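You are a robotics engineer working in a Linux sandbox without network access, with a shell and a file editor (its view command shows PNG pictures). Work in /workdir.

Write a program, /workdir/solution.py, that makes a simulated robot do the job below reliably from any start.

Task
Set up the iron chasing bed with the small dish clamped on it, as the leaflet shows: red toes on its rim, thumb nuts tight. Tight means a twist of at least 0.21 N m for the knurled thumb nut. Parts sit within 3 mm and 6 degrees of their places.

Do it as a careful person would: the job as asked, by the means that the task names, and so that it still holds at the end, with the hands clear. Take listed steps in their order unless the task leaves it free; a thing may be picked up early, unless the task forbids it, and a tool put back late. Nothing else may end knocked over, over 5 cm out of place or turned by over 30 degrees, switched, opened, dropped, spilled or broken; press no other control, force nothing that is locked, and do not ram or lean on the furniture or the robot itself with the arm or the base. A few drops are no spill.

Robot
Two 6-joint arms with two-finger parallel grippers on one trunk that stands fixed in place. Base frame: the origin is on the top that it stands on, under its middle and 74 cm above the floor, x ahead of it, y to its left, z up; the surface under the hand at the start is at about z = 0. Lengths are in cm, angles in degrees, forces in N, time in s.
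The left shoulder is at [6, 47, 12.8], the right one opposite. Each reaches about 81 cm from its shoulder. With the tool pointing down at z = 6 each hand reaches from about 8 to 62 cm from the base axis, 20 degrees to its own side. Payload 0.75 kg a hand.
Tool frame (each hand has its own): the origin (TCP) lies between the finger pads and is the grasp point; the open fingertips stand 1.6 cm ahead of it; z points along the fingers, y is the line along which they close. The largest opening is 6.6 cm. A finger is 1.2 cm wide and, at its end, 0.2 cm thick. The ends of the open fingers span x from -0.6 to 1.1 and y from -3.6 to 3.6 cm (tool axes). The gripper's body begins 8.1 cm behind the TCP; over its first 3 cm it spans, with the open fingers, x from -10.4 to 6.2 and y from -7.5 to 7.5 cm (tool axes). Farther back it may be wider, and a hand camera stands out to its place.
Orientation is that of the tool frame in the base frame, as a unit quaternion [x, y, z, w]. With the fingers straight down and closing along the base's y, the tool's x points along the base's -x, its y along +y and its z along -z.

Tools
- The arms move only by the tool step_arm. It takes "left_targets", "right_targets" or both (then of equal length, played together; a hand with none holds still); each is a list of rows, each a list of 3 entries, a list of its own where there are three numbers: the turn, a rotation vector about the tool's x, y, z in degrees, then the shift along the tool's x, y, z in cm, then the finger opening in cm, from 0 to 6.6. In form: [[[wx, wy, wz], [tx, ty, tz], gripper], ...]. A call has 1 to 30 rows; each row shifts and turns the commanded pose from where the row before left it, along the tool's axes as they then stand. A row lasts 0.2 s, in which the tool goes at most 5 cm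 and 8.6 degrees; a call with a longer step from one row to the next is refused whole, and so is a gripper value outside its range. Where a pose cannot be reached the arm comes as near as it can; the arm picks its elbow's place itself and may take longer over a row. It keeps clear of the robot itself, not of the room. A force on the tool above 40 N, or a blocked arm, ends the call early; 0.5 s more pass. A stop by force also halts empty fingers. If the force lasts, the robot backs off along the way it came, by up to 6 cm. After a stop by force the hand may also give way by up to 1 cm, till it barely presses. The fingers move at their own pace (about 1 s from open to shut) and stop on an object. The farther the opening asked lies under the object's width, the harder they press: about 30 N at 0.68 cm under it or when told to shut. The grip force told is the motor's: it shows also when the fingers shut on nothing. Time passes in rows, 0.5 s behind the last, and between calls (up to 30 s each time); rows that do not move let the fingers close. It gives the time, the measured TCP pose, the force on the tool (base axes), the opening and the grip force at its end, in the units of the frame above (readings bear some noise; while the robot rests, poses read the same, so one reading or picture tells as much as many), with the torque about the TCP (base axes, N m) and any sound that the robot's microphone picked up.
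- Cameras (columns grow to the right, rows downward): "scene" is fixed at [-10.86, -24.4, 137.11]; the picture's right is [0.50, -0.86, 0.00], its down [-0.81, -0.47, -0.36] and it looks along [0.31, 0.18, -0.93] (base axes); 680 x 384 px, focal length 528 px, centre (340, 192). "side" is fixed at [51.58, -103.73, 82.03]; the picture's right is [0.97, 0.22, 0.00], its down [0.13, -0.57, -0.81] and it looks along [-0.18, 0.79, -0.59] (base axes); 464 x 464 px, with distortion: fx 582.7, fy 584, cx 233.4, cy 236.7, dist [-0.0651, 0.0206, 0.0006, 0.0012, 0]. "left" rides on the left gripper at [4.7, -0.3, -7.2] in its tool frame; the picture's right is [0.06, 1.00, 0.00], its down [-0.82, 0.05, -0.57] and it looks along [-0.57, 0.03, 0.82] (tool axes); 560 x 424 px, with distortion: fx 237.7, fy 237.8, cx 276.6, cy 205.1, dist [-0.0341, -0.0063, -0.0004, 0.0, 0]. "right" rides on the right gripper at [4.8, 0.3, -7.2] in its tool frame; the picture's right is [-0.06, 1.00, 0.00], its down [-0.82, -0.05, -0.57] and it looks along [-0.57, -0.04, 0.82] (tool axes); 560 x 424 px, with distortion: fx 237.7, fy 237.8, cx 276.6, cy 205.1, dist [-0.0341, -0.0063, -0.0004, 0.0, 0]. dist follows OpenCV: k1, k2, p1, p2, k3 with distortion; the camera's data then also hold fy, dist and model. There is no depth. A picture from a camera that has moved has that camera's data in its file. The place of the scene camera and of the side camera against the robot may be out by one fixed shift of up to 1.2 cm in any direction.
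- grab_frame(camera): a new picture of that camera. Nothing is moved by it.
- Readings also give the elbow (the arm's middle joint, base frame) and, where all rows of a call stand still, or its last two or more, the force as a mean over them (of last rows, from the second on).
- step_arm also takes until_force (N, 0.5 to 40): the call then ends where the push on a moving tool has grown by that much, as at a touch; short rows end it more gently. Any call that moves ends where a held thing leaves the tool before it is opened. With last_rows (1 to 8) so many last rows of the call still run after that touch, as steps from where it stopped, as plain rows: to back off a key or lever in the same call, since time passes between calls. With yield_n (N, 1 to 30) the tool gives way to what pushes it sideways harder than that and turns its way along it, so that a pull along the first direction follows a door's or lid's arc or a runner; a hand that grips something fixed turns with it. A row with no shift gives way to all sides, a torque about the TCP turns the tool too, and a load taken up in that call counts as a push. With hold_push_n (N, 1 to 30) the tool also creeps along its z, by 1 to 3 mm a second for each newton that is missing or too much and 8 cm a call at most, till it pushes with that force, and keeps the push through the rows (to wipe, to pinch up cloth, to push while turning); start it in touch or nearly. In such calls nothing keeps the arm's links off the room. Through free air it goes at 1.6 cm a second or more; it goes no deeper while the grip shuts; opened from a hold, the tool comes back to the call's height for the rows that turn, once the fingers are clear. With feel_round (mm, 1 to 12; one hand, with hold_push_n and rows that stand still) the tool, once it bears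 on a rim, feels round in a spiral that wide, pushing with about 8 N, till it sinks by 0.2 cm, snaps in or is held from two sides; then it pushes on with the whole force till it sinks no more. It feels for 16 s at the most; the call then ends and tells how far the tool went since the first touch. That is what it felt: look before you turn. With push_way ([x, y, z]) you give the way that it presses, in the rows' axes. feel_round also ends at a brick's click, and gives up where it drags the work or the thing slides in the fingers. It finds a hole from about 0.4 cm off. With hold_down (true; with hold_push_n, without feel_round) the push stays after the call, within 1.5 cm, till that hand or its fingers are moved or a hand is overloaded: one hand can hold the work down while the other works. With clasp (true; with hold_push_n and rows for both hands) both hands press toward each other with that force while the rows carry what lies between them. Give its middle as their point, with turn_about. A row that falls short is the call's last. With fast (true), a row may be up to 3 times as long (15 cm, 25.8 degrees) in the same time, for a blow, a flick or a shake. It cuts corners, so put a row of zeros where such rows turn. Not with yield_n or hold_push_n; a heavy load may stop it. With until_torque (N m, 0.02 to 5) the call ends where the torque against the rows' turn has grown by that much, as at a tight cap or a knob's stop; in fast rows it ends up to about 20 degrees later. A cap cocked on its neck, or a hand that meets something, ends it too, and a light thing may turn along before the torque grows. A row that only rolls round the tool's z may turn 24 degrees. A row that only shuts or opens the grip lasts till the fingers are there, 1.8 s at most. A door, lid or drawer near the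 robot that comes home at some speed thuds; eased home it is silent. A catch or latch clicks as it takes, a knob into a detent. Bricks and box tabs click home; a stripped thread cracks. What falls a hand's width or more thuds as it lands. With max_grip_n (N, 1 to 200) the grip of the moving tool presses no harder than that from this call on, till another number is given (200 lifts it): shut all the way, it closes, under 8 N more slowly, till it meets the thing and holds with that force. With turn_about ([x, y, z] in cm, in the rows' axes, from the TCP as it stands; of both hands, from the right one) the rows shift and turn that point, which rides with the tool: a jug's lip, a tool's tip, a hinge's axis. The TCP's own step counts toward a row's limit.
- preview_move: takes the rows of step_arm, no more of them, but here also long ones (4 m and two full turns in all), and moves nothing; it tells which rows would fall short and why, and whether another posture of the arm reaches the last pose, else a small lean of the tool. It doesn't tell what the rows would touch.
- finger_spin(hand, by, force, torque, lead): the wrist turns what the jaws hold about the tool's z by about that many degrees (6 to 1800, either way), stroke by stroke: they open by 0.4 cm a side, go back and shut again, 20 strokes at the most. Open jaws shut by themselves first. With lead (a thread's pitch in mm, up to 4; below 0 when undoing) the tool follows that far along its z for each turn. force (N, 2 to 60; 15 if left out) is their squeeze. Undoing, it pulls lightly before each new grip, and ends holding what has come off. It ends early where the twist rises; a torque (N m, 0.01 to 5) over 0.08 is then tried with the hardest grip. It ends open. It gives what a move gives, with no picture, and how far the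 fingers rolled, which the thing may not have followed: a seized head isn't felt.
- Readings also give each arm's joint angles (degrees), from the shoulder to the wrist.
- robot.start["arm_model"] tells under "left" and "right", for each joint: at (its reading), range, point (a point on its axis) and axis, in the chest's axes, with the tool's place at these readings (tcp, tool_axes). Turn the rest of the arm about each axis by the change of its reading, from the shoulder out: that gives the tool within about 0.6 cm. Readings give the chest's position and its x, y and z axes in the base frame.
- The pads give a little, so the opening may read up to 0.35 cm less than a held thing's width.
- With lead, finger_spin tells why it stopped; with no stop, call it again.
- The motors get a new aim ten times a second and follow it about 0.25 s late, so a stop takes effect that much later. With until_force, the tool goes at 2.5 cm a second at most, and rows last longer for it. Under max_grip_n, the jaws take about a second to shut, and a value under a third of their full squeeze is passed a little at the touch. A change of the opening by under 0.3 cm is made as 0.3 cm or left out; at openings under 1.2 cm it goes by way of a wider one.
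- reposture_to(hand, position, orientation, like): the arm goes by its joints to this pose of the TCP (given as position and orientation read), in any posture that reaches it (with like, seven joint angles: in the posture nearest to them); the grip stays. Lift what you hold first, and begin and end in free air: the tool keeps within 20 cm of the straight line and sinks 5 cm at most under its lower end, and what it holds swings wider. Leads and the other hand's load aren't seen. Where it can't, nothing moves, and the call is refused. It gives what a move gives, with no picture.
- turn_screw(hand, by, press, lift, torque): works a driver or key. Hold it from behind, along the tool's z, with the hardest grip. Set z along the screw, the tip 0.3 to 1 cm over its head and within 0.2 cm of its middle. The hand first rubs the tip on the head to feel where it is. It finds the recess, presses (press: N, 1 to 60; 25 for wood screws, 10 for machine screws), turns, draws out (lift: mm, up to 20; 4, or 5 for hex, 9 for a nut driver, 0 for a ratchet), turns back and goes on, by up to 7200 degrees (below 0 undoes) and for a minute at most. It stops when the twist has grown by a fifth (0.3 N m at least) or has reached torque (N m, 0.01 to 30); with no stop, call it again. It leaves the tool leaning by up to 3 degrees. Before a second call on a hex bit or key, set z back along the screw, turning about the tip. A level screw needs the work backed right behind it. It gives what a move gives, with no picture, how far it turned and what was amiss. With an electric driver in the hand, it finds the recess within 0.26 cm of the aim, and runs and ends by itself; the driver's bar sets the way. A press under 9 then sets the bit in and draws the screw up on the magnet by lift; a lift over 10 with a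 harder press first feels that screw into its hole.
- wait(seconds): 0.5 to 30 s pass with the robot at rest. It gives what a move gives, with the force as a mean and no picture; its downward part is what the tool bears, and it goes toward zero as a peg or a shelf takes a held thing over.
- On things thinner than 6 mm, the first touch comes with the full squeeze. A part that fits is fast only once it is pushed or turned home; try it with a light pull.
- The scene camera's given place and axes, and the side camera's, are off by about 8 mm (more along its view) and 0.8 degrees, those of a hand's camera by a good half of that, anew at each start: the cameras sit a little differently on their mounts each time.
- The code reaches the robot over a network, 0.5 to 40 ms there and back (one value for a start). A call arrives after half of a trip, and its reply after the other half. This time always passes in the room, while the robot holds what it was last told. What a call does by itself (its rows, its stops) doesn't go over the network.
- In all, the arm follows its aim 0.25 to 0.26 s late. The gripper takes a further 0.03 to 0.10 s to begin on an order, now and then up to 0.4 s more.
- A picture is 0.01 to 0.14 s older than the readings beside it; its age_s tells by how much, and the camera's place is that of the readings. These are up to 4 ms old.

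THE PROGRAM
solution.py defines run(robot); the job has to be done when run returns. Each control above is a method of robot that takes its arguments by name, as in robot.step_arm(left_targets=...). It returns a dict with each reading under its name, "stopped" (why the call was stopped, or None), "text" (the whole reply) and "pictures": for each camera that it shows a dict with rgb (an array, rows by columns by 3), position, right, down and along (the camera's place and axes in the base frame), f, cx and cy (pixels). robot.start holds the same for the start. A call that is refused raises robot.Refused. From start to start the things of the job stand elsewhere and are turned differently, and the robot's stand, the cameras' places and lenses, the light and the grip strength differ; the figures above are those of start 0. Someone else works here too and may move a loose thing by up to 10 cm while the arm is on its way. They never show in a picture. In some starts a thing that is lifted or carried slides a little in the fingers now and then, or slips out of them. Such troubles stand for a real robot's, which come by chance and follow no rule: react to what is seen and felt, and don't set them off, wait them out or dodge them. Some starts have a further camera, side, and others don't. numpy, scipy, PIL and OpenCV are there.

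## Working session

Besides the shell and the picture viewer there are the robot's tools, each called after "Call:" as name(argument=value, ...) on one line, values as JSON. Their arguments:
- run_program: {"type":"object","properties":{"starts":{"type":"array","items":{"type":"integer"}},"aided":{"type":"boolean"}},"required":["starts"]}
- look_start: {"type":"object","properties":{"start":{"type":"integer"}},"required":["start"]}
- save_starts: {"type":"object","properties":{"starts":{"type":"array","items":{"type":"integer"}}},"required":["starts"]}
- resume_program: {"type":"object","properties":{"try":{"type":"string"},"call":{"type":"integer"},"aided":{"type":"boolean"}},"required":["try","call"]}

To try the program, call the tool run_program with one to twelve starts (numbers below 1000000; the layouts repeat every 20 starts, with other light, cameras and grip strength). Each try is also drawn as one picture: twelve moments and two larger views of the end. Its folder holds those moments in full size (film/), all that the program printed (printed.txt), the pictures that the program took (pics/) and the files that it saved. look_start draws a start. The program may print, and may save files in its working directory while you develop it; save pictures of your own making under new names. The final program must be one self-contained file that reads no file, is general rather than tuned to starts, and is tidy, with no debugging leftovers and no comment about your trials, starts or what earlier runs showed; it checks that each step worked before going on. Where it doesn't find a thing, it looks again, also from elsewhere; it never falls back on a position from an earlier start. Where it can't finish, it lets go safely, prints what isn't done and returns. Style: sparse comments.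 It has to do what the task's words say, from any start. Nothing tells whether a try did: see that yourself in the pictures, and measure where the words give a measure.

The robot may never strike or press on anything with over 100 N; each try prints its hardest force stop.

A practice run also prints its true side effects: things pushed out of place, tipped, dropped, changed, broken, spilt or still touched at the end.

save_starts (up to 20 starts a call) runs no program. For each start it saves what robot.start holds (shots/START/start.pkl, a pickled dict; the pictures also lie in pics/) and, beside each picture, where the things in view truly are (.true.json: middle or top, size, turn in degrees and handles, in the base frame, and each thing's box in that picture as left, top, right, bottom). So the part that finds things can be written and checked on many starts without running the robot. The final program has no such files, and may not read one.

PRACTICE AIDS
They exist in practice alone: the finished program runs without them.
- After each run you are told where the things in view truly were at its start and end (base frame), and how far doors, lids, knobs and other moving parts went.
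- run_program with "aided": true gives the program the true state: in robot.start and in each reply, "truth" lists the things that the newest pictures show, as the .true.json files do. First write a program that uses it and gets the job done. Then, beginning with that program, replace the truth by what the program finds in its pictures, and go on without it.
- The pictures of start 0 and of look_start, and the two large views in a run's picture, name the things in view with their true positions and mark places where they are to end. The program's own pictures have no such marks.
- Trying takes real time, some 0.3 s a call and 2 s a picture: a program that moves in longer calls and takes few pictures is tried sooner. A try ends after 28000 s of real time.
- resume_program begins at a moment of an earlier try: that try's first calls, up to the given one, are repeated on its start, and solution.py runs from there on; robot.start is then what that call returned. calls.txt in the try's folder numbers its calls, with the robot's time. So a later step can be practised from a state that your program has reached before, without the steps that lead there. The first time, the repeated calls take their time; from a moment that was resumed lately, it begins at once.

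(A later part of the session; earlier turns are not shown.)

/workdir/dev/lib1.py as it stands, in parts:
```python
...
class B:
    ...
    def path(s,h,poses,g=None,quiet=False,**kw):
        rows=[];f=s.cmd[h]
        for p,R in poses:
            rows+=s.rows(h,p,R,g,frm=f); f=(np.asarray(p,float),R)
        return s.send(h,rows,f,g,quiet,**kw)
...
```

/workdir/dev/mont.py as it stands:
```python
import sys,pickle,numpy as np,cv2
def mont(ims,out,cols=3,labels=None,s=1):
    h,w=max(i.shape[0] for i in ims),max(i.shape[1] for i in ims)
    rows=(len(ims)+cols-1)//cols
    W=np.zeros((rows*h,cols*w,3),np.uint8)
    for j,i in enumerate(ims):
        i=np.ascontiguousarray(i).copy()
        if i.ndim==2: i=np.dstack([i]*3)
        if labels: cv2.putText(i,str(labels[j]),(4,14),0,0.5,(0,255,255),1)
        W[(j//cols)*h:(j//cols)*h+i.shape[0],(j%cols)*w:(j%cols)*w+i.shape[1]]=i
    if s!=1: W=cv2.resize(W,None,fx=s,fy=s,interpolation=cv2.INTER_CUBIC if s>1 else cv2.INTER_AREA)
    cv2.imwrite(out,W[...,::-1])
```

View /tmp/m.png

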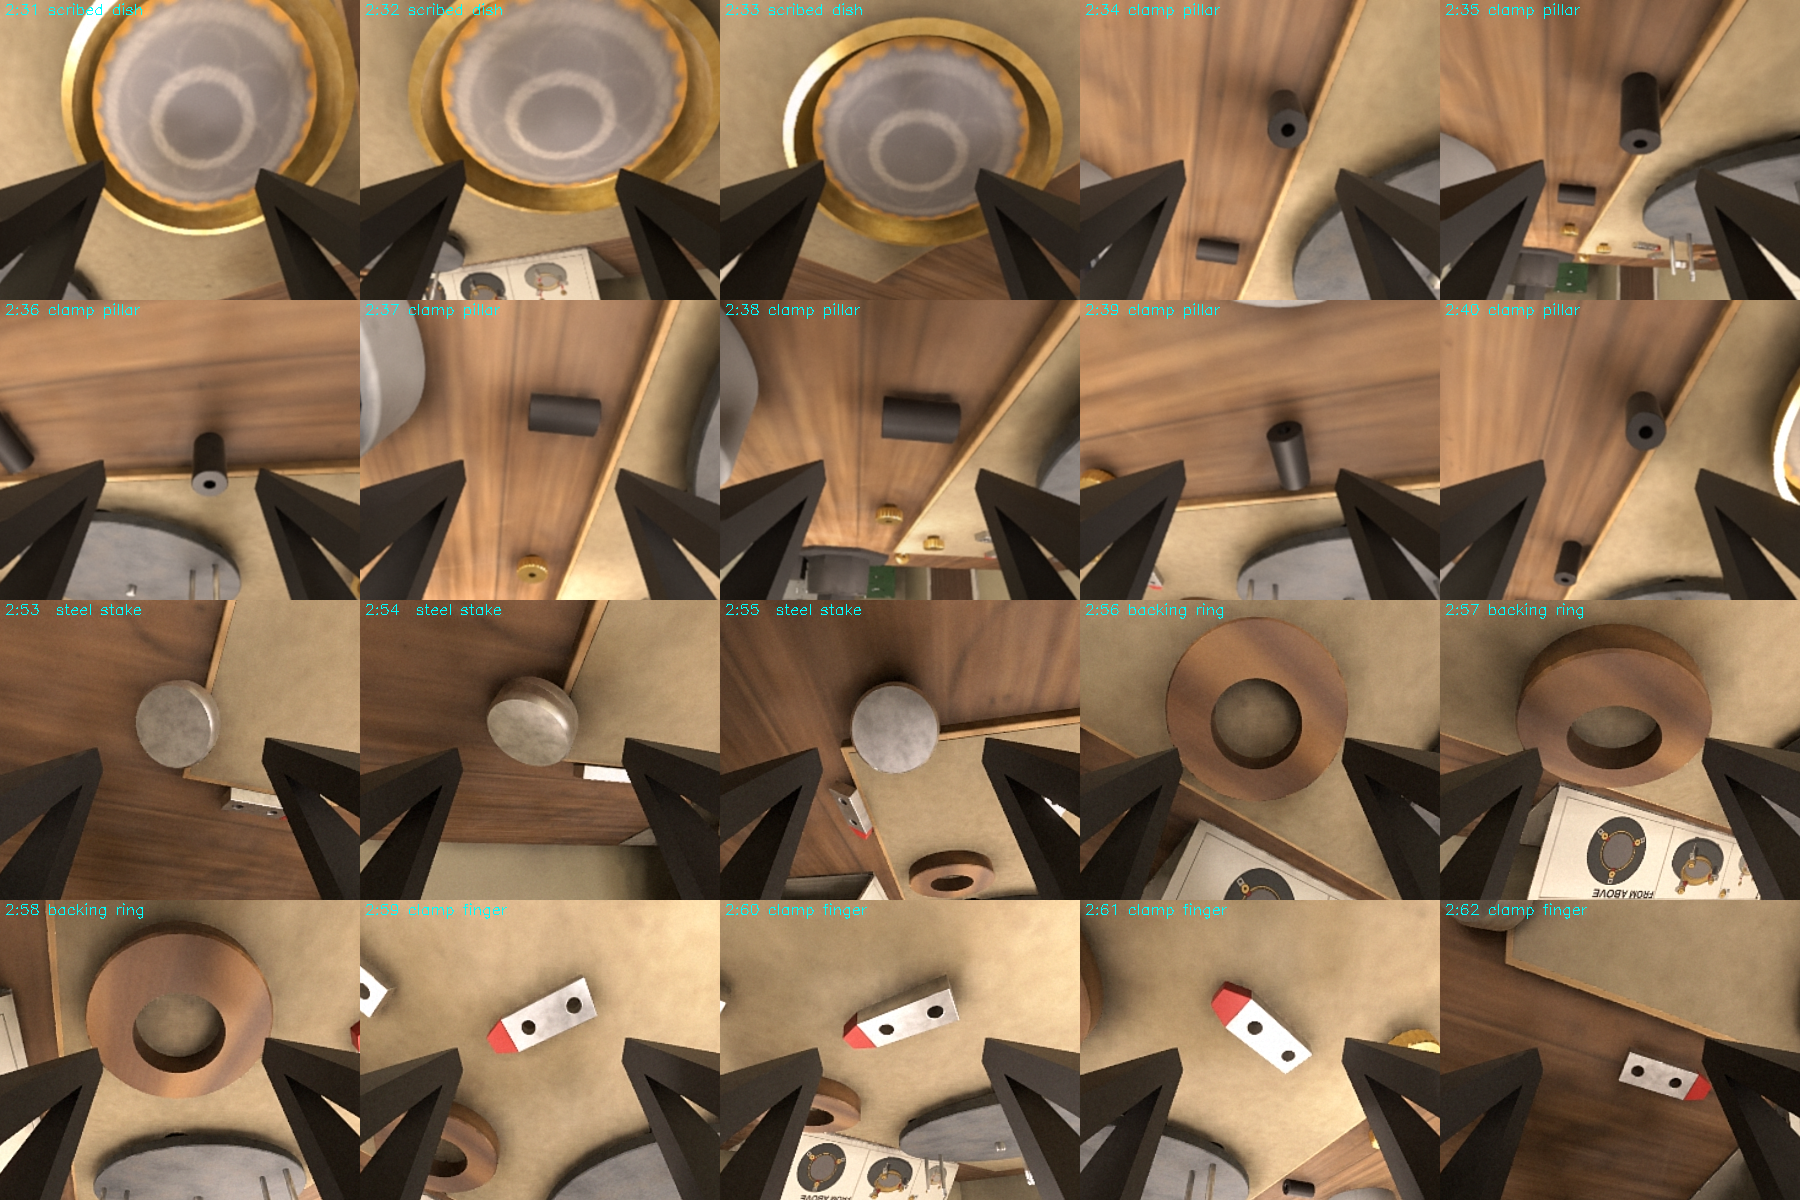

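View /tmp/m2.png

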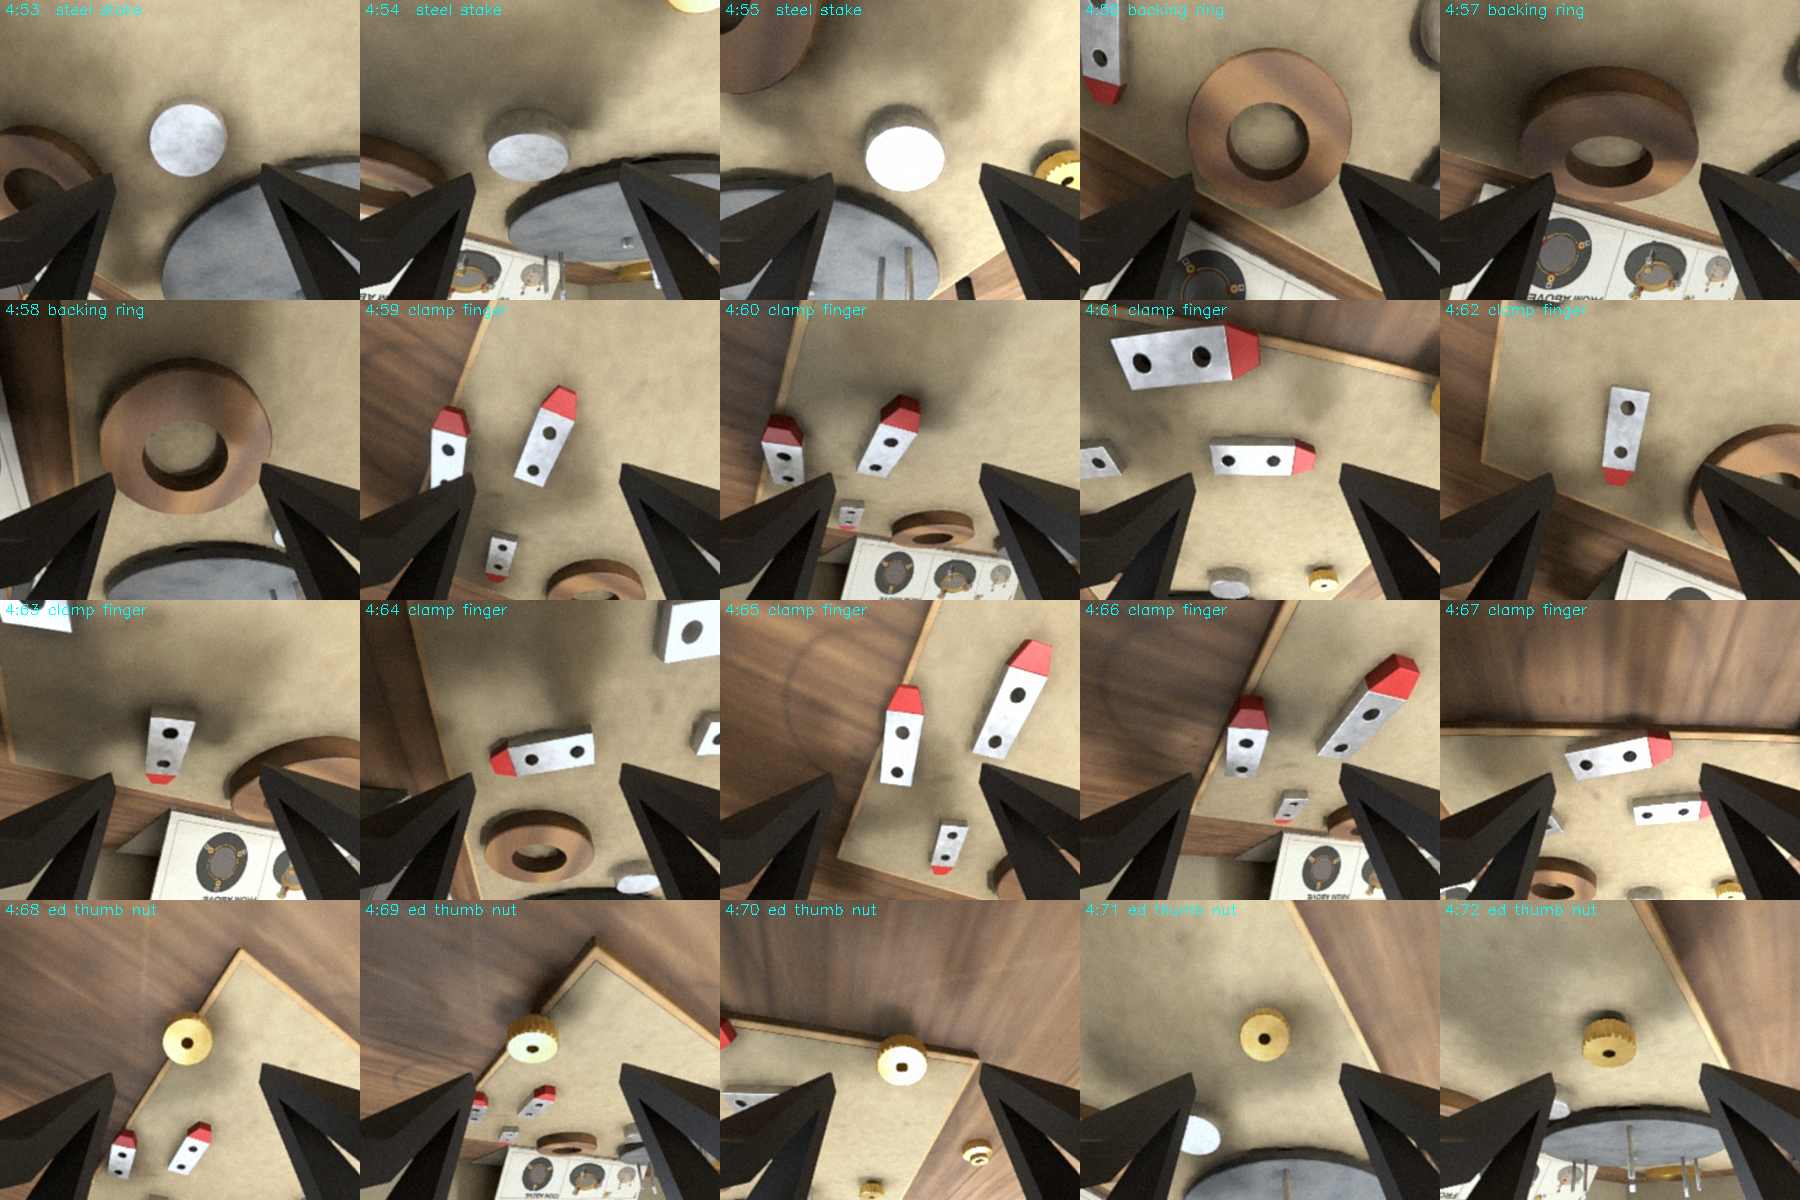

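```bash
cd /workdir; cat > /tmp/a.py <<'E'
import sys; sys.path.insert(0,'/workdir/dev')
from vis0 import *
ims=[];lab=[]
for s in range(20):
    S=pickle.load(open(f'/workdir/shots/{s}/start.pkl','rb'))
    ims.append(S['pictures']['scene']['rgb'][:,90:590]); lab.append(s)
mont(ims,'/tmp/m.png',cols=4,labels=lab)
print(S.keys()); print(S['arm_model']['left'])
E
python3 /tmp/a.py
```

```text
dict_keys(['stopped', 'text', 'clock', 'left_position', 'left_orientation', 'left_force', 'left_moment', 'left_opening', 'left_finger_force', 'left_joint angles', 'left_elbow', 'right_position', 'right_orientation', 'right_force', 'right_moment', 'right_opening', 'right_finger_force', 'right_joint angles', 'right_elbow', 'chest position', 'chest axes', 'pictures', 'arm_model'])
{'at': [38.47, -1.03, 0.0, 82.35, 0.13, 99.49, 38.31], 'range': [[-175.0, 175.0], [-104.0, 70.0], [0.0, 0.0], [2.0, 178.0], [-175.0, 175.0], [-105.0, 126.0], [-175.0, 175.0]], 'point': [[6.0, 47.0, -4.8], [6.0, 47.0, 0.0], [6.0, 47.0, 0.0], [10.24, 43.63, 30.11], [25.72, 31.33, 33.13], [33.46, 25.18, 34.64], [33.33, 25.25, 24.16]], 'axis': [[0.0, 0.0, -1.0], [0.6222, 0.7829, 0.0], [0.0, 0.0, 0.0], [0.6222, 0.7829, 0.0], [-0.7739, 0.615, -0.151], [0.6224, 0.7827, -0.0023], [0.0124, -0.007, 0.9999]], 'slides': [False, False, False, False, False, False, False], 'tcp': [33.22, 25.32, 14.66], 'tool_axes': [[-0.9999, 0.0024, 0.0116], [0.0025, 1.0, 0.0069], [-0.0116, 0.007, -0.9999]]}
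```

View /tmp/m.png

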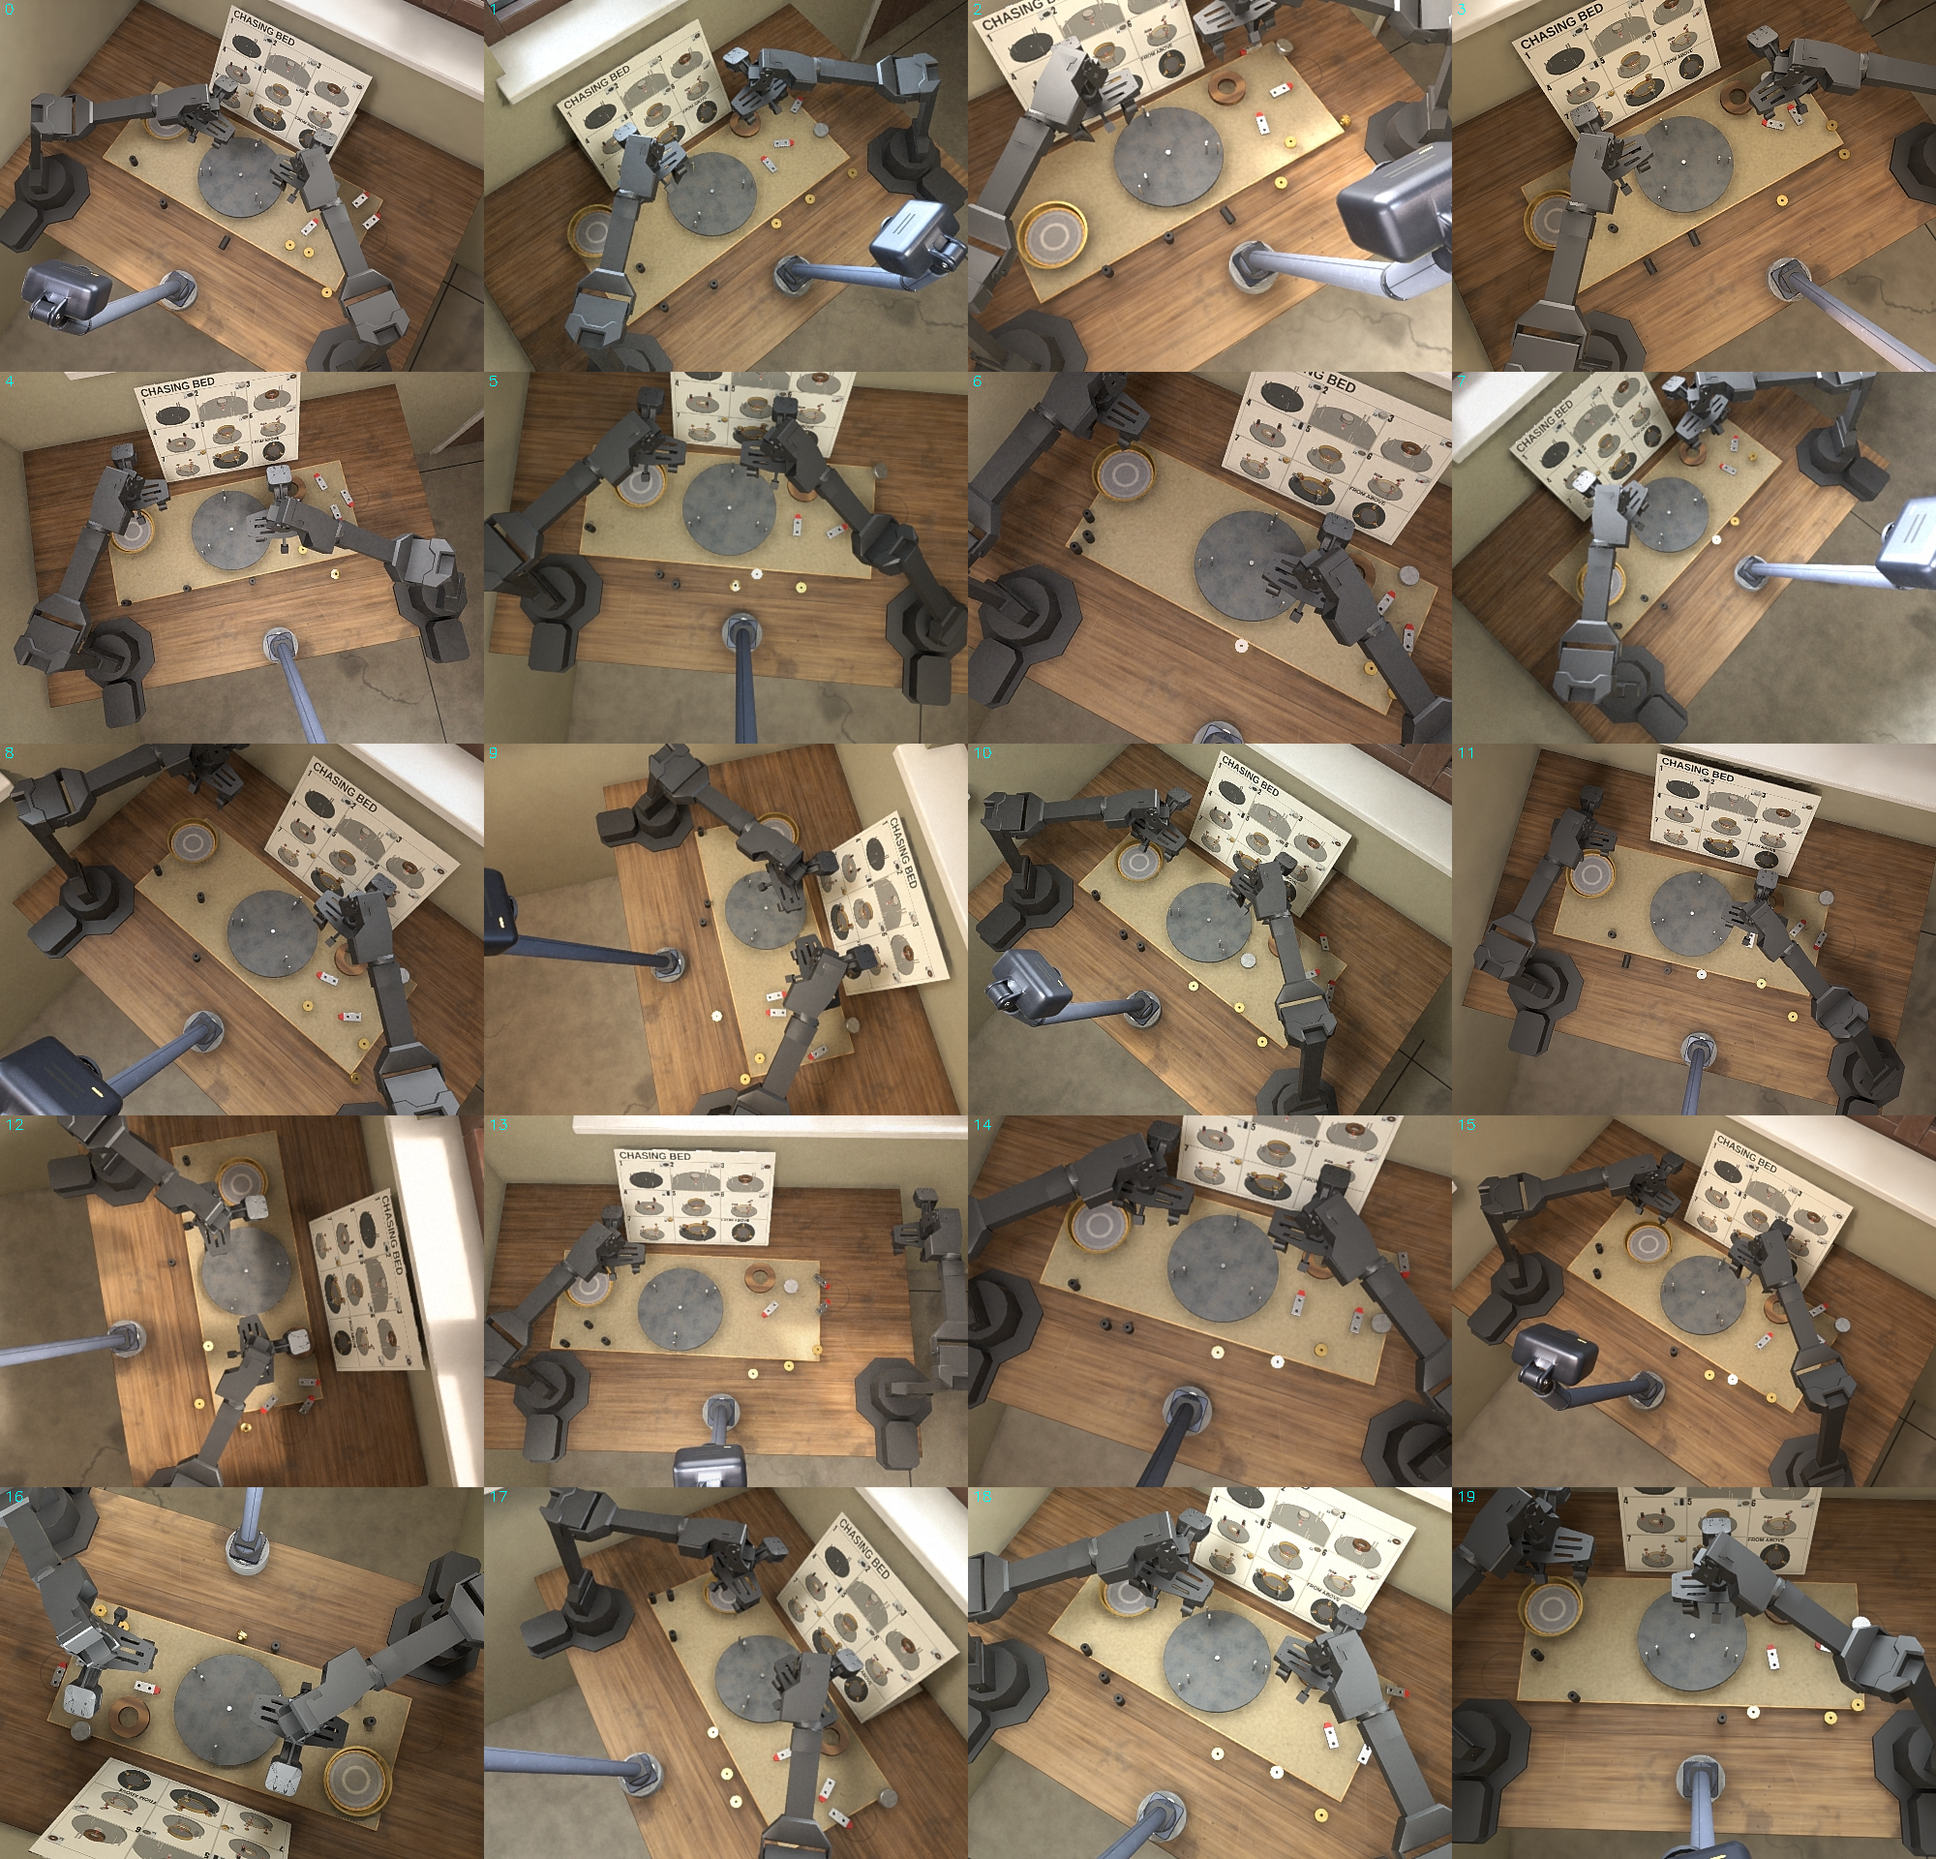

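```bash
cd /workdir; head -c 9000 runs/004_start0/printed.txt; python3 - <<'E'
import pickle
L=pickle.load(open('/workdir/runs/005_start2/log.pkl','rb'))
print({k:v for k,v in L[5][2].items() if k!='text'}); print(L[5][2]['text']); print({k:v for k,v in L[5][3].items() if k!='rgb'})
for t in L[0][4]: print(t)
E
```

```text
right go [ 28. -35.  26.] err [0.27 0.08 0.01] rot [ 0.46 -0.11 -0.34] dq [-0.4   0.32 -0.25  0.38 -0.31 -0.05] F [4.9, 3.0, 1.9] op 6.61 
left go [36.  8. 19.] err [-0.13  0.07  0.15] rot [0.35 0.21 0.31] dq [ 0.07 -0.02 -0.3   0.01  0.66  0.32] F [-4.1, 4.5, -2.1] op 6.61 
left go [36.  8. 14.] err [ 0.06 -0.15  0.38] rot [-0.1  -0.21  0.2 ] dq [ 0.07  0.16 -1.03 -0.1   0.71  0.22] F [3.2, -3.8, 4.5] op 6.61 
axis 0
left go [36.2  8.  14. ] err [-0.11 -0.03  0.21] rot [0.  0.  0.1] dq [ 0.16 -0.11 -0.17  0.    0.23  0.3 ] F [-1.0, 1.4, -0.1] op 6.61 
left go [36.4  8.  14. ] err [-0.2   0.03  0.21] rot [0.  0.  0.1] dq [ 0.24 -0.4   0.19  0.01  0.15  0.28] F [-7.6, 8.5, -3.6] op 6.61 
left go [36.6  8.  14. ] err [-0.23  0.01  0.15] rot [0.  0.  0.1] dq [ 0.22 -0.38  0.36  0.01 -0.04  0.37] F [-7.2, 9.4, -3.0] op 6.61 
left go [36.8  8.  14. ] err [-0.27 -0.01  0.16] rot [-0.05 -0.1   0.1 ] dq [ 0.3  -0.46  0.33  0.01 -0.02  0.35] F [-6.9, 8.9, -3.5] op 6.61 
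left go [36.6  8.  14. ] err [-0.04  0.    0.17] rot [-0.05 -0.1   0.1 ] dq [ 0.02 -0.18 -0.14  0.01  0.17  0.17] F [-3.3, 3.7, -1.0] op 6.61 
left go [36.4  8.  14. ] err [0.16 0.   0.16] rot [-0.05 -0.1   0.1 ] dq [-0.16  0.21 -0.61  0.01  0.35 -0.02] F [2.2, -3.2, 2.3] op 6.61 
left go [36.2  8.  14. ] err [ 0.18 -0.01 -0.08] rot [0.2  0.16 0.1 ] dq [-0.14  0.49 -0.67  0.    0.43 -0.1 ] F [4.9, -6.5, 1.9] op 6.61 
left go [36.  8. 14.] err [ 0.21  0.01 -0.32] rot [0.4  0.32 0.1 ] dq [-0.23  0.76 -0.63  0.    0.41 -0.08] F [6.4, -7.6, 1.7] op 6.61 
left go [35.8  8.  14. ] err [ 0.22  0.   -0.55] rot [0.55 0.37 0.1 ] dq [-0.21  1.04 -0.58  0.    0.29 -0.07] F [7.6, -9.9, 1.3] op 6.61 
left go [35.6  8.  14. ] err [ 0.23  0.03 -0.82] rot [0.8  0.64 0.2 ] dq [-0.2   1.21 -0.42  0.    0.26 -0.05] F [8.4, -11.1, 1.3] op 6.61 
left go [35.4  8.  14. ] err [ 0.28 -0.04 -0.8 ] rot [0.8  0.64 0.2 ] dq [-0.19  1.38 -0.86  0.    0.43 -0.04] F [7.9, -11.4, 0.1] op 6.61 
left go [35.2  8.  14. ] err [ 0.3  -0.02 -0.82] rot [0.91 0.59 0.2 ] dq [-0.27  1.44 -0.8   0.    0.4  -0.13] F [8.6, -11.1, 2.0] op 6.61 
left go [35.  8. 14.] err [ 0.26 -0.09 -0.76] rot [0.75 0.53 0.2 ] dq [-0.16  1.41 -0.83  0.    0.37 -0.02] F [8.7, -11.5, 0.8] op 6.61 
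left go [34.8  8.  14. ] err [ 0.28 -0.08 -0.75] rot [0.8  0.64 0.1 ] dq [-0.25  1.47 -0.95  0.    0.43 -0.11] F [8.2, -10.6, 0.4] op 6.61 
left go [35.  8. 14.] err [ 0.07 -0.07 -0.74] rot [0.8  0.64 0.1 ] dq [-0.06  1.11 -0.43  0.    0.27  0.08] F [6.7, -8.9, 1.3] op 6.61 
left go [35.2  8.  14. ] err [-0.12 -0.07 -0.73] rot [0.8  0.64 0.1 ] dq [0.13 0.84 0.   0.   0.1  0.27] F [-1.1, 0.7, -3.5] op 6.61 
left go [35.4  8.  14. ] err [-0.15 -0.06 -0.57] rot [0.45 0.42 0.2 ] dq [ 0.21  0.58  0.14  0.   -0.07  0.36] F [-2.0, 4.2, -3.5] op 6.61 
left go [35.6  8.  14. ] err [-0.19 -0.04 -0.38] rot [0.4  0.32 0.2 ] dq [ 0.2   0.31  0.18  0.   -0.04  0.45] F [-4.9, 5.6, -3.8] op 6.61 
left go [35.8  8.  14. ] err [-0.21 -0.06 -0.11] rot [0.2  0.16 0.2 ] dq [ 0.19  0.04  0.22  0.   -0.01  0.43] F [-6.0, 7.4, -3.0] op 6.61 
left go [36.  8. 14.] err [-0.24  0.01  0.04] rot [0.05 0.1  0.2 ] dq [ 0.27 -0.24  0.27  0.01  0.01  0.42] F [-6.0, 8.9, -3.1] op 6.61 
axis 1
left go [36.   8.2 14. ] err [-0.05 -0.13  0.18] rot [0.  0.  0.2] dq [ 0.21  0.12 -0.51  0.    0.34  0.36] F [0.5, -1.4, 0.8] op 6.61 
left go [36.   8.4 14. ] err [-0.07 -0.28  0.05] rot [0.05 0.1  0.1 ] dq [ 0.26  0.47 -0.89  0.01  0.57  0.4 ] F [3.5, -5.0, 2.8] op 6.61 
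left go [36.   8.6 14. ] err [-0.03 -0.27 -0.28] rot [0.4  0.32 0.1 ] dq [ 0.2   0.82 -0.76  0.01  0.39  0.35] F [6.0, -7.8, 2.8] op 6.61 
left go [36.   8.8 14. ] err [-0.04 -0.25 -0.61] rot [0.6  0.48 0.1 ] dq [ 0.25  1.17 -0.73  0.01  0.31  0.29] F [7.2, -9.9, 1.2] op 6.61 
left go [36.   8.6 14. ] err [-0.01  0.   -0.62] rot [0.6  0.48 0.1 ] dq [ 0.    0.82 -0.06  0.01  0.09  0.15] F [0.8, -1.6, -1.0] op 6.61 
left go [36.   8.4 14. ] err [ 0.03  0.13 -0.39] rot [0.45 0.42 0.1 ] dq [-0.14  0.47  0.11  0.01  0.17  0.  ] F [-3.4, 4.8, -4.2] op 6.61 
left go [36.   8.2 14. ] err [ 0.04  0.17 -0.18] rot [0.2  0.16 0.1 ] dq [-0.19  0.12  0.29  0.    0.04 -0.04] F [-5.7, 6.0, -2.2] op 6.61 
left go [36.  8. 14.] err [0.02 0.19 0.09] rot [0.  0.  0.1] dq [-0.13 -0.24  0.27  0.    0.01 -0.08] F [-6.3, 8.6, -2.4] op 6.61 
left go [36.   7.8 14. ] err [0.04 0.21 0.11] rot [0.  0.  0.1] dq [-0.17 -0.4   0.36  0.   -0.02 -0.03] F [-7.3, 9.9, -2.0] op 6.61 
left go [36.   7.6 14. ] err [0.05 0.23 0.13] rot [0.  0.  0.1] dq [-0.21 -0.36  0.37  0.    0.04 -0.07] F [-6.6, 9.4, -1.9] op 6.61 
left go [36.   7.4 14. ] err [0.01 0.16 0.16] rot [-0.05 -0.1   0.2 ] dq [-0.15 -0.43  0.37  0.    0.   -0.01] F [-6.1, 9.2, -2.9] op 6.61 
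left go [36.   7.2 14. ] err [0.05 0.21 0.21] rot [-0.05 -0.1   0.2 ] dq [-0.19 -0.4   0.29  0.    0.06  0.06] F [-7.4, 10.0, -2.3] op 6.61 
left go [36.  7. 14.] err [0.09 0.22 0.11] rot [0.  0.  0.2] dq [-0.23 -0.37  0.31  0.   -0.09 -0.08] F [-7.6, 10.0, -3.7] op 6.61 
left go [36.   6.8 14. ] err [0.01 0.17 0.1 ] rot [0.  0.  0.2] dq [-0.17 -0.35  0.35  0.   -0.05 -0.02] F [-7.8, 10.7, -3.9] op 6.61 
left go [36.  7. 14.] err [ 0.02 -0.04  0.11] rot [0.  0.  0.2] dq [-0.03  0.03 -0.28  0.    0.2   0.12] F [-2.4, 3.4, -1.1] op 6.61 
left go [36.   7.2 14. ] err [-0.01 -0.2  -0.01] rot [0.05 0.1  0.2 ] dq [ 0.11  0.4  -0.71  0.    0.35  0.26] F [4.5, -5.6, 3.2] op 6.61 
left go [36.   7.4 14. ] err [-0.04 -0.24 -0.31] rot [0.25 0.26 0.2 ] dq [ 0.25  0.77 -0.72  0.    0.3   0.39] F [5.4, -8.0, 2.4] op 6.61 
left go [36.   7.6 14. ] err [ 0.03 -0.26 -0.49] rot [0.55 0.37 0.2 ] dq [ 0.09  1.14 -1.03  0.    0.54  0.33] F [7.4, -10.1, 3.0] op 6.61 
left go [36.   7.8 14. ] err [-0.01 -0.24 -0.88] rot [0.8  0.64 0.2 ] dq [ 0.23  1.5  -0.83  0.    0.38  0.38] F [8.3, -11.0, 1.7] op 6.61 
left go [36.  8. 14.] err [ 0.02 -0.23 -0.85] rot [0.85 0.74 0.2 ] dq [ 0.17  1.46 -0.83  0.    0.41  0.32] F [8.8, -11.7, 2.3] op 6.61 
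axis 2
left go [36.   8.  14.2] err [ 0.03 -0.22 -1.04] rot [0.85 0.74 0.2 ] dq [ 0.17  1.5  -0.5   0.    0.05  0.32] F [5.6, -6.9, -1.6] op 6.61 
left go [36.   8.  14.4] err [-0.01 -0.18 -1.03] rot [0.8  0.64 0.2 ] dq [ 0.07  1.33 -0.18  0.   -0.11  0.32] F [4.8, -6.4, -1.7] op 6.61 
left go [36.   8.  14.6] err [-0.06 -0.07 -1.19] rot [1.  0.8 0.2] dq [ 0.07  1.26  0.15  0.   -0.07  0.32] F [2.6, -2.9, -2.4] op 6.61 
left go [36.   8.  14.8] err [-0.14 -0.03 -1.24] rot [1.25 1.06 0.2 ] dq [ 0.07  1.29  0.29  0.   -0.04  0.22] F [0.4, -1.1, -4.6] op 6.61 
left go [36.   8.  14.6] err [-0.14 -0.03 -1.01] rot [1.2  0.96 0.2 ] dq [ 0.07  1.26 -0.15  0.    0.33  0.22] F [2.0, -3.1, -2.5] op 6.61 
left go [36.   8.  14.4] err [-0.07 -0.08 -0.78] rot [1.  0.8 0.2] dq [ 0.07  1.23 -0.48  0.    0.49  0.22] F [4.0, -5.4, -1.0] op 6.61 
left go [36.   8.  14.2] err [ 0.04 -0.19 -0.61] rot [0.6  0.48 0.2 ] dq [ 0.07  1.2  -0.7   0.    0.35  0.22] F [7.1, -11.0, 1.8] op 6.61 
left go [36.  8. 14.] err [ 0.   -0.14 -0.62] rot [0.75 0.53 0.2 ] dq [ 0.07  1.16 -0.63  0.    0.41  0.22] F [6.8, -10.6, 2.2] op 6.61 
left go [36.   8.  13.8] err [ 0.01 -0.17 -0.55] rot [0.6  0.48 0.2 ] dq [ 0.07  1.02 -0.74  0.    0.47  0.22] F [7.3, -10.4, 2.3] op 6.61 
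left go [36.   8.  13.6] err [ 0.03 -0.18 -0.42] rot [0.6  0.48 0.2 ] dq [ 0.07  0.98 -0.86  0.    0.53  0.22] F [6.9, -8.6, 3.0] op 6.61 
left go [36.   8.  13.4] err [ 0.03 -0.2  -0.37] rot [0.4  0.32 0.2 ] dq [ 0.07  0.93 -0.87  0.    0.48  0.22] F [7.1, -8.5, 1.4] op 6.61 
left go [36.   8.  13.2] err [ 0.01 -0.17 -0.4 ] rot [0.45 0.42 0.2 ] dq [ 0.07  0.89 -0.67  0.    0.33  0.22] F [5.3, -9.0, 2.0] op 6.61 
left go [36.  8. 13.] err [ 0.02 -0.17 -0.25] rot [0.4  0.32 0.2 ] dq [ 0.07  0.84 -0.87  0.    0.48  0.22] F [5.4, -8.4, 1.7] op 6.61 
left go [36.   8.  12.8] err [ 0.04 -0.19 -0.24] rot [0.25 0.26 0.2 ] dq [ 0.07  0.78 -0.77  0.    0.43  0.22] F [5.1, -7.0, 2.1] op 6.61 
left go [36.  8. 13.] err [ 0.03 -0.17 -0.44] rot [0.4  0.32 0.2 ] dq [ 0.07  0.84 -0.47  0.    0.08  0.22] F [3.4, -3.5, -0.8] op 6.61 
left go [36.   8.  13.2] err [-0.04 -0.07 -0.63] rot [0.6  0.48 0.2 ] dq [ 0.07  0.89 -0.17  0.    0.13  0.22] F [1.1, -1.5, -1.9] op 6.61 
left go [36.   8.  13.4] err [-0.12  0.02 -0.81] rot [0.85 0.74 0.2 ] dq [0.07 0.83 0.13 0.   0.08 0.22] F [-1.6, 1.8, -4.1] op 6.61 
left go [36.   8.  13.6] err [-0.14  0.04 -0.96] rot [0.85 0.74 0.2 ] dq [ 0.07  0.88  0.34  0.   -0.07  0.22] F [-1.7, 1.8, -4.5] op 6.61 
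left go [36.   8.  13.8] err [-0.13  0.03 -0.91] rot [0.85 0.74 0.2 ] dq [ 0.07  0.92  0.26  0.   -0.03  0.22] F [-1.4, 1.9, -4.5] op 6.61 
left go [36.  8. 14.] err [-0.13  0.06 -1.  ] rot [1.  0.8 0.2] dq [0.07 0.96 0.37 0.   0.01 0.22] F [-0.9, 0.9, -4.3] op 6.61 
wait
[-0.11  0.03 -0.83]
left go [36.  8. 14.] err [ 0.09 -0.19 -0.72] rot [ 0.8   0.64 -0.16] dq [ 0.07  1.36 -0.83  0.1   0.41 -0.18] F [7.7, -11.4, 2.0] op 6.61 
dither 1.0
left go [36.  8. 14.] err [-0.11 -0.   -0.61] rot [ 0.8   0.64 -0.05] dq [ 0.07  0.76 -0.13  0.1   0.31{'stopped': None, 'clock': 15.5, 'left_position': [26.82, 5.09, 16.96], 'left_orientation': [0.744, 0.643, 0.072, 0.165], 'left_force': [1.1, 0.2, 2.8], 'left_moment': [-0.1, -0.12, -0.08], 'left_opening': 6.6, 'left_finger_force': 0.1, 'left_joint angles': [69.6, 11.7, 0.0, 88.5, -15.8, 65.4, -23.9], 'left_elbow': [10.09, 35.81, 41.0], 'right_position': [28.08, -34.88, 25.8], 'right_orientation': [0.0, 1.0, 0.003, -0.001], 'right_force': [2.2, 2.1, 0.8], 'right_moment': [-0.09, 0.02, -0.01], 'right_opening': 6.6, 'right_finger_force': 0.0, 'right_joint angles': [28.5, -20.0, 0.0, 104.8, 0.3, 95.3, 28.5], 'right_elbow': [1.9, -49.2, 43.0], "left joints allow a turn about the tool's z of": [150.0, -200.0], 'chest position': [0.0, -0.02, 12.79], 'chest axes': [[1.0, 0.0, 0.0], [0.0, 1.0, 0.0], [0.0, 0.0, 1.0]], 'truth': [{'name': 'iron chasing bed', 'centre': [31.0, 2.5, 4.7], 'size': [24.4, 24.4, 7.5], 'yaw': -90.0, 'tilt': 0, 'foot_top_z': [1.0, 8.5]}, {'name': 'round steel stake', 'centre': [42.6, -36.5, 1.5], 'size': [4.4, 4.4, 1.6], 'yaw': 67.0, 'tilt': 22, 'foot_top_z': [-0.3, 3.2]}, {'name': 'wooden backing ring', 'centre': [39.5, -18.0, 1.8], 'size': [9.0, 8.8, 1.6], 'yaw': -90.0, 'tilt': 0, 'foot_top_z': [1.0, 2.6]}, {'name': 'small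 scribed dish', 'centre': [27.3, 32.2, 2.0], 'size': [14.6, 14.6, 2.0], 'yaw': -100.0, 'tilt': 0, 'foot_top_z': [1.0, 3.0]}, {'name': 'clamp pillar', 'centre': [14.4, 11.7, 1.8], 'size': [2.0, 2.0, 3.6], 'yaw': 155.0, 'tilt': 0, 'foot_top_z': [0.0, 3.7]}, {'name': 'red-toed clamp finger', 'centre': [27.4, -20.0, 1.5], 'size': [5.7, 2.0, 0.9], 'yaw': 163.0, 'tilt': 0, 'foot_top_z': [1.0, 1.9]}, {'name': 'clamp pillar', 'centre': [12.5, -1.6, 0.9], 'size': [2.0, 2.0, 3.6], 'yaw': 94.0, 'tilt': 90, 'foot_top_z': [-0.4, 2.2]}, {'name': 'red-toed clamp finger', 'centre': [46.9, -29.4, 0.9], 'size': [5.7, 2.0, 0.9], 'yaw': -90.0, 'tilt': 34, 'foot_top_z': [0.0, 1.9]}, {'name': 'clamp pillar', 'centre': [14.6, 25.9, 1.8], 'size': [2.0, 2.0, 3.6], 'yaw': 95.0, 'tilt': 0, 'foot_top_z': [0.0, 3.7]}, {'name': 'red-toed clamp finger', 'centre': [32.5, -29.0, 1.5], 'size': [5.7, 2.0, 0.9], 'yaw': 88.0, 'tilt': 0, 'foot_top_z': [1.0, 1.9]}, {'name': 'knurled thumb nut', 'centre': [19.7, -22.6, 1.9], 'size': [2.8, 2.8, 1.7], 'yaw': 105.0, 'tilt': 0, 'foot_top_z': [1.0, 2.7]}, {'name': 'knurled thumb nut', 'centre': [18.1, -36.9, 1.3], 'size': [2.8, 2.8, 1.7], 'yaw': 179.0, 'tilt': 90, 'foot_top_z': [-0.5, 3.1]}, {'name': 'knurled thumb nut', 'centre': [12.8, -15.5, 0.9], 'size': [2.8, 2.8, 1.7], 'yaw': 62.0, 'tilt': 0, 'foot_top_z': [0.0, 1.7]}, {'name': 'beige felt board', 'centre': [31.0, 2.5, 0.5], 'size': [76.0, 30.0, 1.0], 'yaw': -90.0, 'tilt': 0, 'foot_top_z': [0.0, 1.0]}, {'name': 'leaflet', 'centre': [57.9, 4.0, 13.3], 'size': [42.0, 19.3, 26.5], 'yaw': -90.0, 'tilt': 0, 'foot_top_z': [0.0, 26.5]}], 'pictures': {}}
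clock: 15.5
left_position: [26.82, 5.09, 16.96]
left_orientation: [0.744, 0.643, 0.072, 0.165]
left_force: [1.1, 0.2, 2.8]
left_moment: [-0.1, -0.12, -0.08]
left_opening: 6.6
left_finger_force: 0.1
left_joint angles: [69.6, 11.7, 0.0, 88.5, -15.8, 65.4, -23.9]
left_elbow: [10.09, 35.81, 41.0]
right_position: [28.08, -34.88, 25.8]
right_orientation: [0.0, 1.0, 0.003, -0.001]
right_force: [2.2, 2.1, 0.8]
right_moment: [-0.09, 0.02, -0.01]
right_opening: 6.6
right_finger_force: 0.0
right_joint angles: [28.5, -20.0, 0.0, 104.8, 0.3, 95.3, 28.5]
right_elbow: [1.9, -49.2, 43.0]
left joints allow a turn about the tool's z of: [150.0, -200.0]
chest position: [0.0, -0.02, 12.79]
chest axes: [[1.0, 0.0, 0.0], [0.0, 1.0, 0.0], [0.0, 0.0, 1.0]]
{'position': array([25.  , 10.94, 23.05]), 'right': array([ 0.9419, -0.0591,  0.3307]), 'down': array([-0.2705, -0.7173,  0.6421]), 'along': array([ 0.1992, -0.6942, -0.6917]), 'f': 237.7, 'cx': 276.6, 'cy': 205.1, 'fy': 237.8, 'dist': array([-0.0341, -0.0063, -0.0004,  0.    ,  0.    ]), 'model': 'radial', 'age_s': 0.05}
{'name': 'iron chasing bed', 'centre': [31.0, 2.5, 4.7], 'size': [24.4, 24.4, 7.5], 'yaw': -90.0, 'tilt': 0, 'foot_top_z': [1.0, 8.5]}
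{'name': 'round steel stake', 'centre': [42.6, -36.5, 1.5], 'size': [4.4, 4.4, 1.6], 'yaw': 67.0, 'tilt': 22, 'foot_top_z': [-0.3, 3.2]}
{'name': 'wooden backing ring', 'centre': [39.5, -18.0, 1.8], 'size': [9.0, 8.8, 1.6], 'yaw': -90.0, 'tilt': 0, 'foot_top_z': [1.0, 2.6]}
{'name': 'small scribed dish', 'centre': [27.3, 32.2, 2.0], 'size': [14.6, 14.6, 2.0], 'yaw': -100.0, 'tilt': 0, 'foot_top_z': [1.0, 3.0]}
{'name': 'clamp pillar', 'centre': [14.4, 11.7, 1.8], 'size': [2.0, 2.0, 3.6], 'yaw': 155.0, 'tilt': 0, 'foot_top_z': [0.0, 3.7]}
{'name': 'red-toed clamp finger', 'centre': [27.4, -20.0, 1.5], 'size': [5.7, 2.0, 0.9], 'yaw': 163.0, 'tilt': 0, 'foot_top_z': [1.0, 1.9]}
{'name': 'clamp pillar', 'centre': [12.5, -1.6, 0.9], 'size': [2.0, 2.0, 3.6], 'yaw': 94.0, 'tilt': 90, 'foot_top_z': [-0.4, 2.2]}
{'name': 'red-toed clamp finger', 'centre': [46.9, -29.4, 0.9], 'size': [5.7, 2.0, 0.9], 'yaw': -90.0, 'tilt': 34, 'foot_top_z': [0.0, 1.9]}
{'name': 'clamp pillar', 'centre': [14.6, 25.9, 1.8], 'size': [2.0, 2.0, 3.6], 'yaw': 95.0, 'tilt': 0, 'foot_top_z': [0.0, 3.7]}
{'name': 'red-toed clamp finger', 'centre': [32.5, -29.0, 1.5], 'size': [5.7, 2.0, 0.9], 'yaw': 88.0, 'tilt': 0, 'foot_top_z': [1.0, 1.9]}
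{'name': 'knurled thumb nut', 'centre': [19.7, -22.6, 1.9], 'size': [2.8, 2.8, 1.7], 'yaw': 105.0, 'tilt': 0, 'foot_top_z': [1.0, 2.7]}
{'name': 'knurled thumb nut', 'centre': [18.1, -36.9, 1.3], 'size': [2.8, 2.8, 1.7], 'yaw': 179.0, 'tilt': 90, 'foot_top_z': [-0.5, 3.1]}
{'name': 'knurled thumb nut', 'centre': [12.8, -15.5, 0.9], 'size': [2.8, 2.8, 1.7], 'yaw': 62.0, 'tilt': 0, 'foot_top_z': [0.0, 1.7]}
{'name': 'beige felt board', 'centre': [31.0, 2.5, 0.5], 'size': [76.0, 30.0, 1.0], 'yaw': -90.0, 'tilt': 0, 'foot_top_z': [0.0, 1.0]}
```

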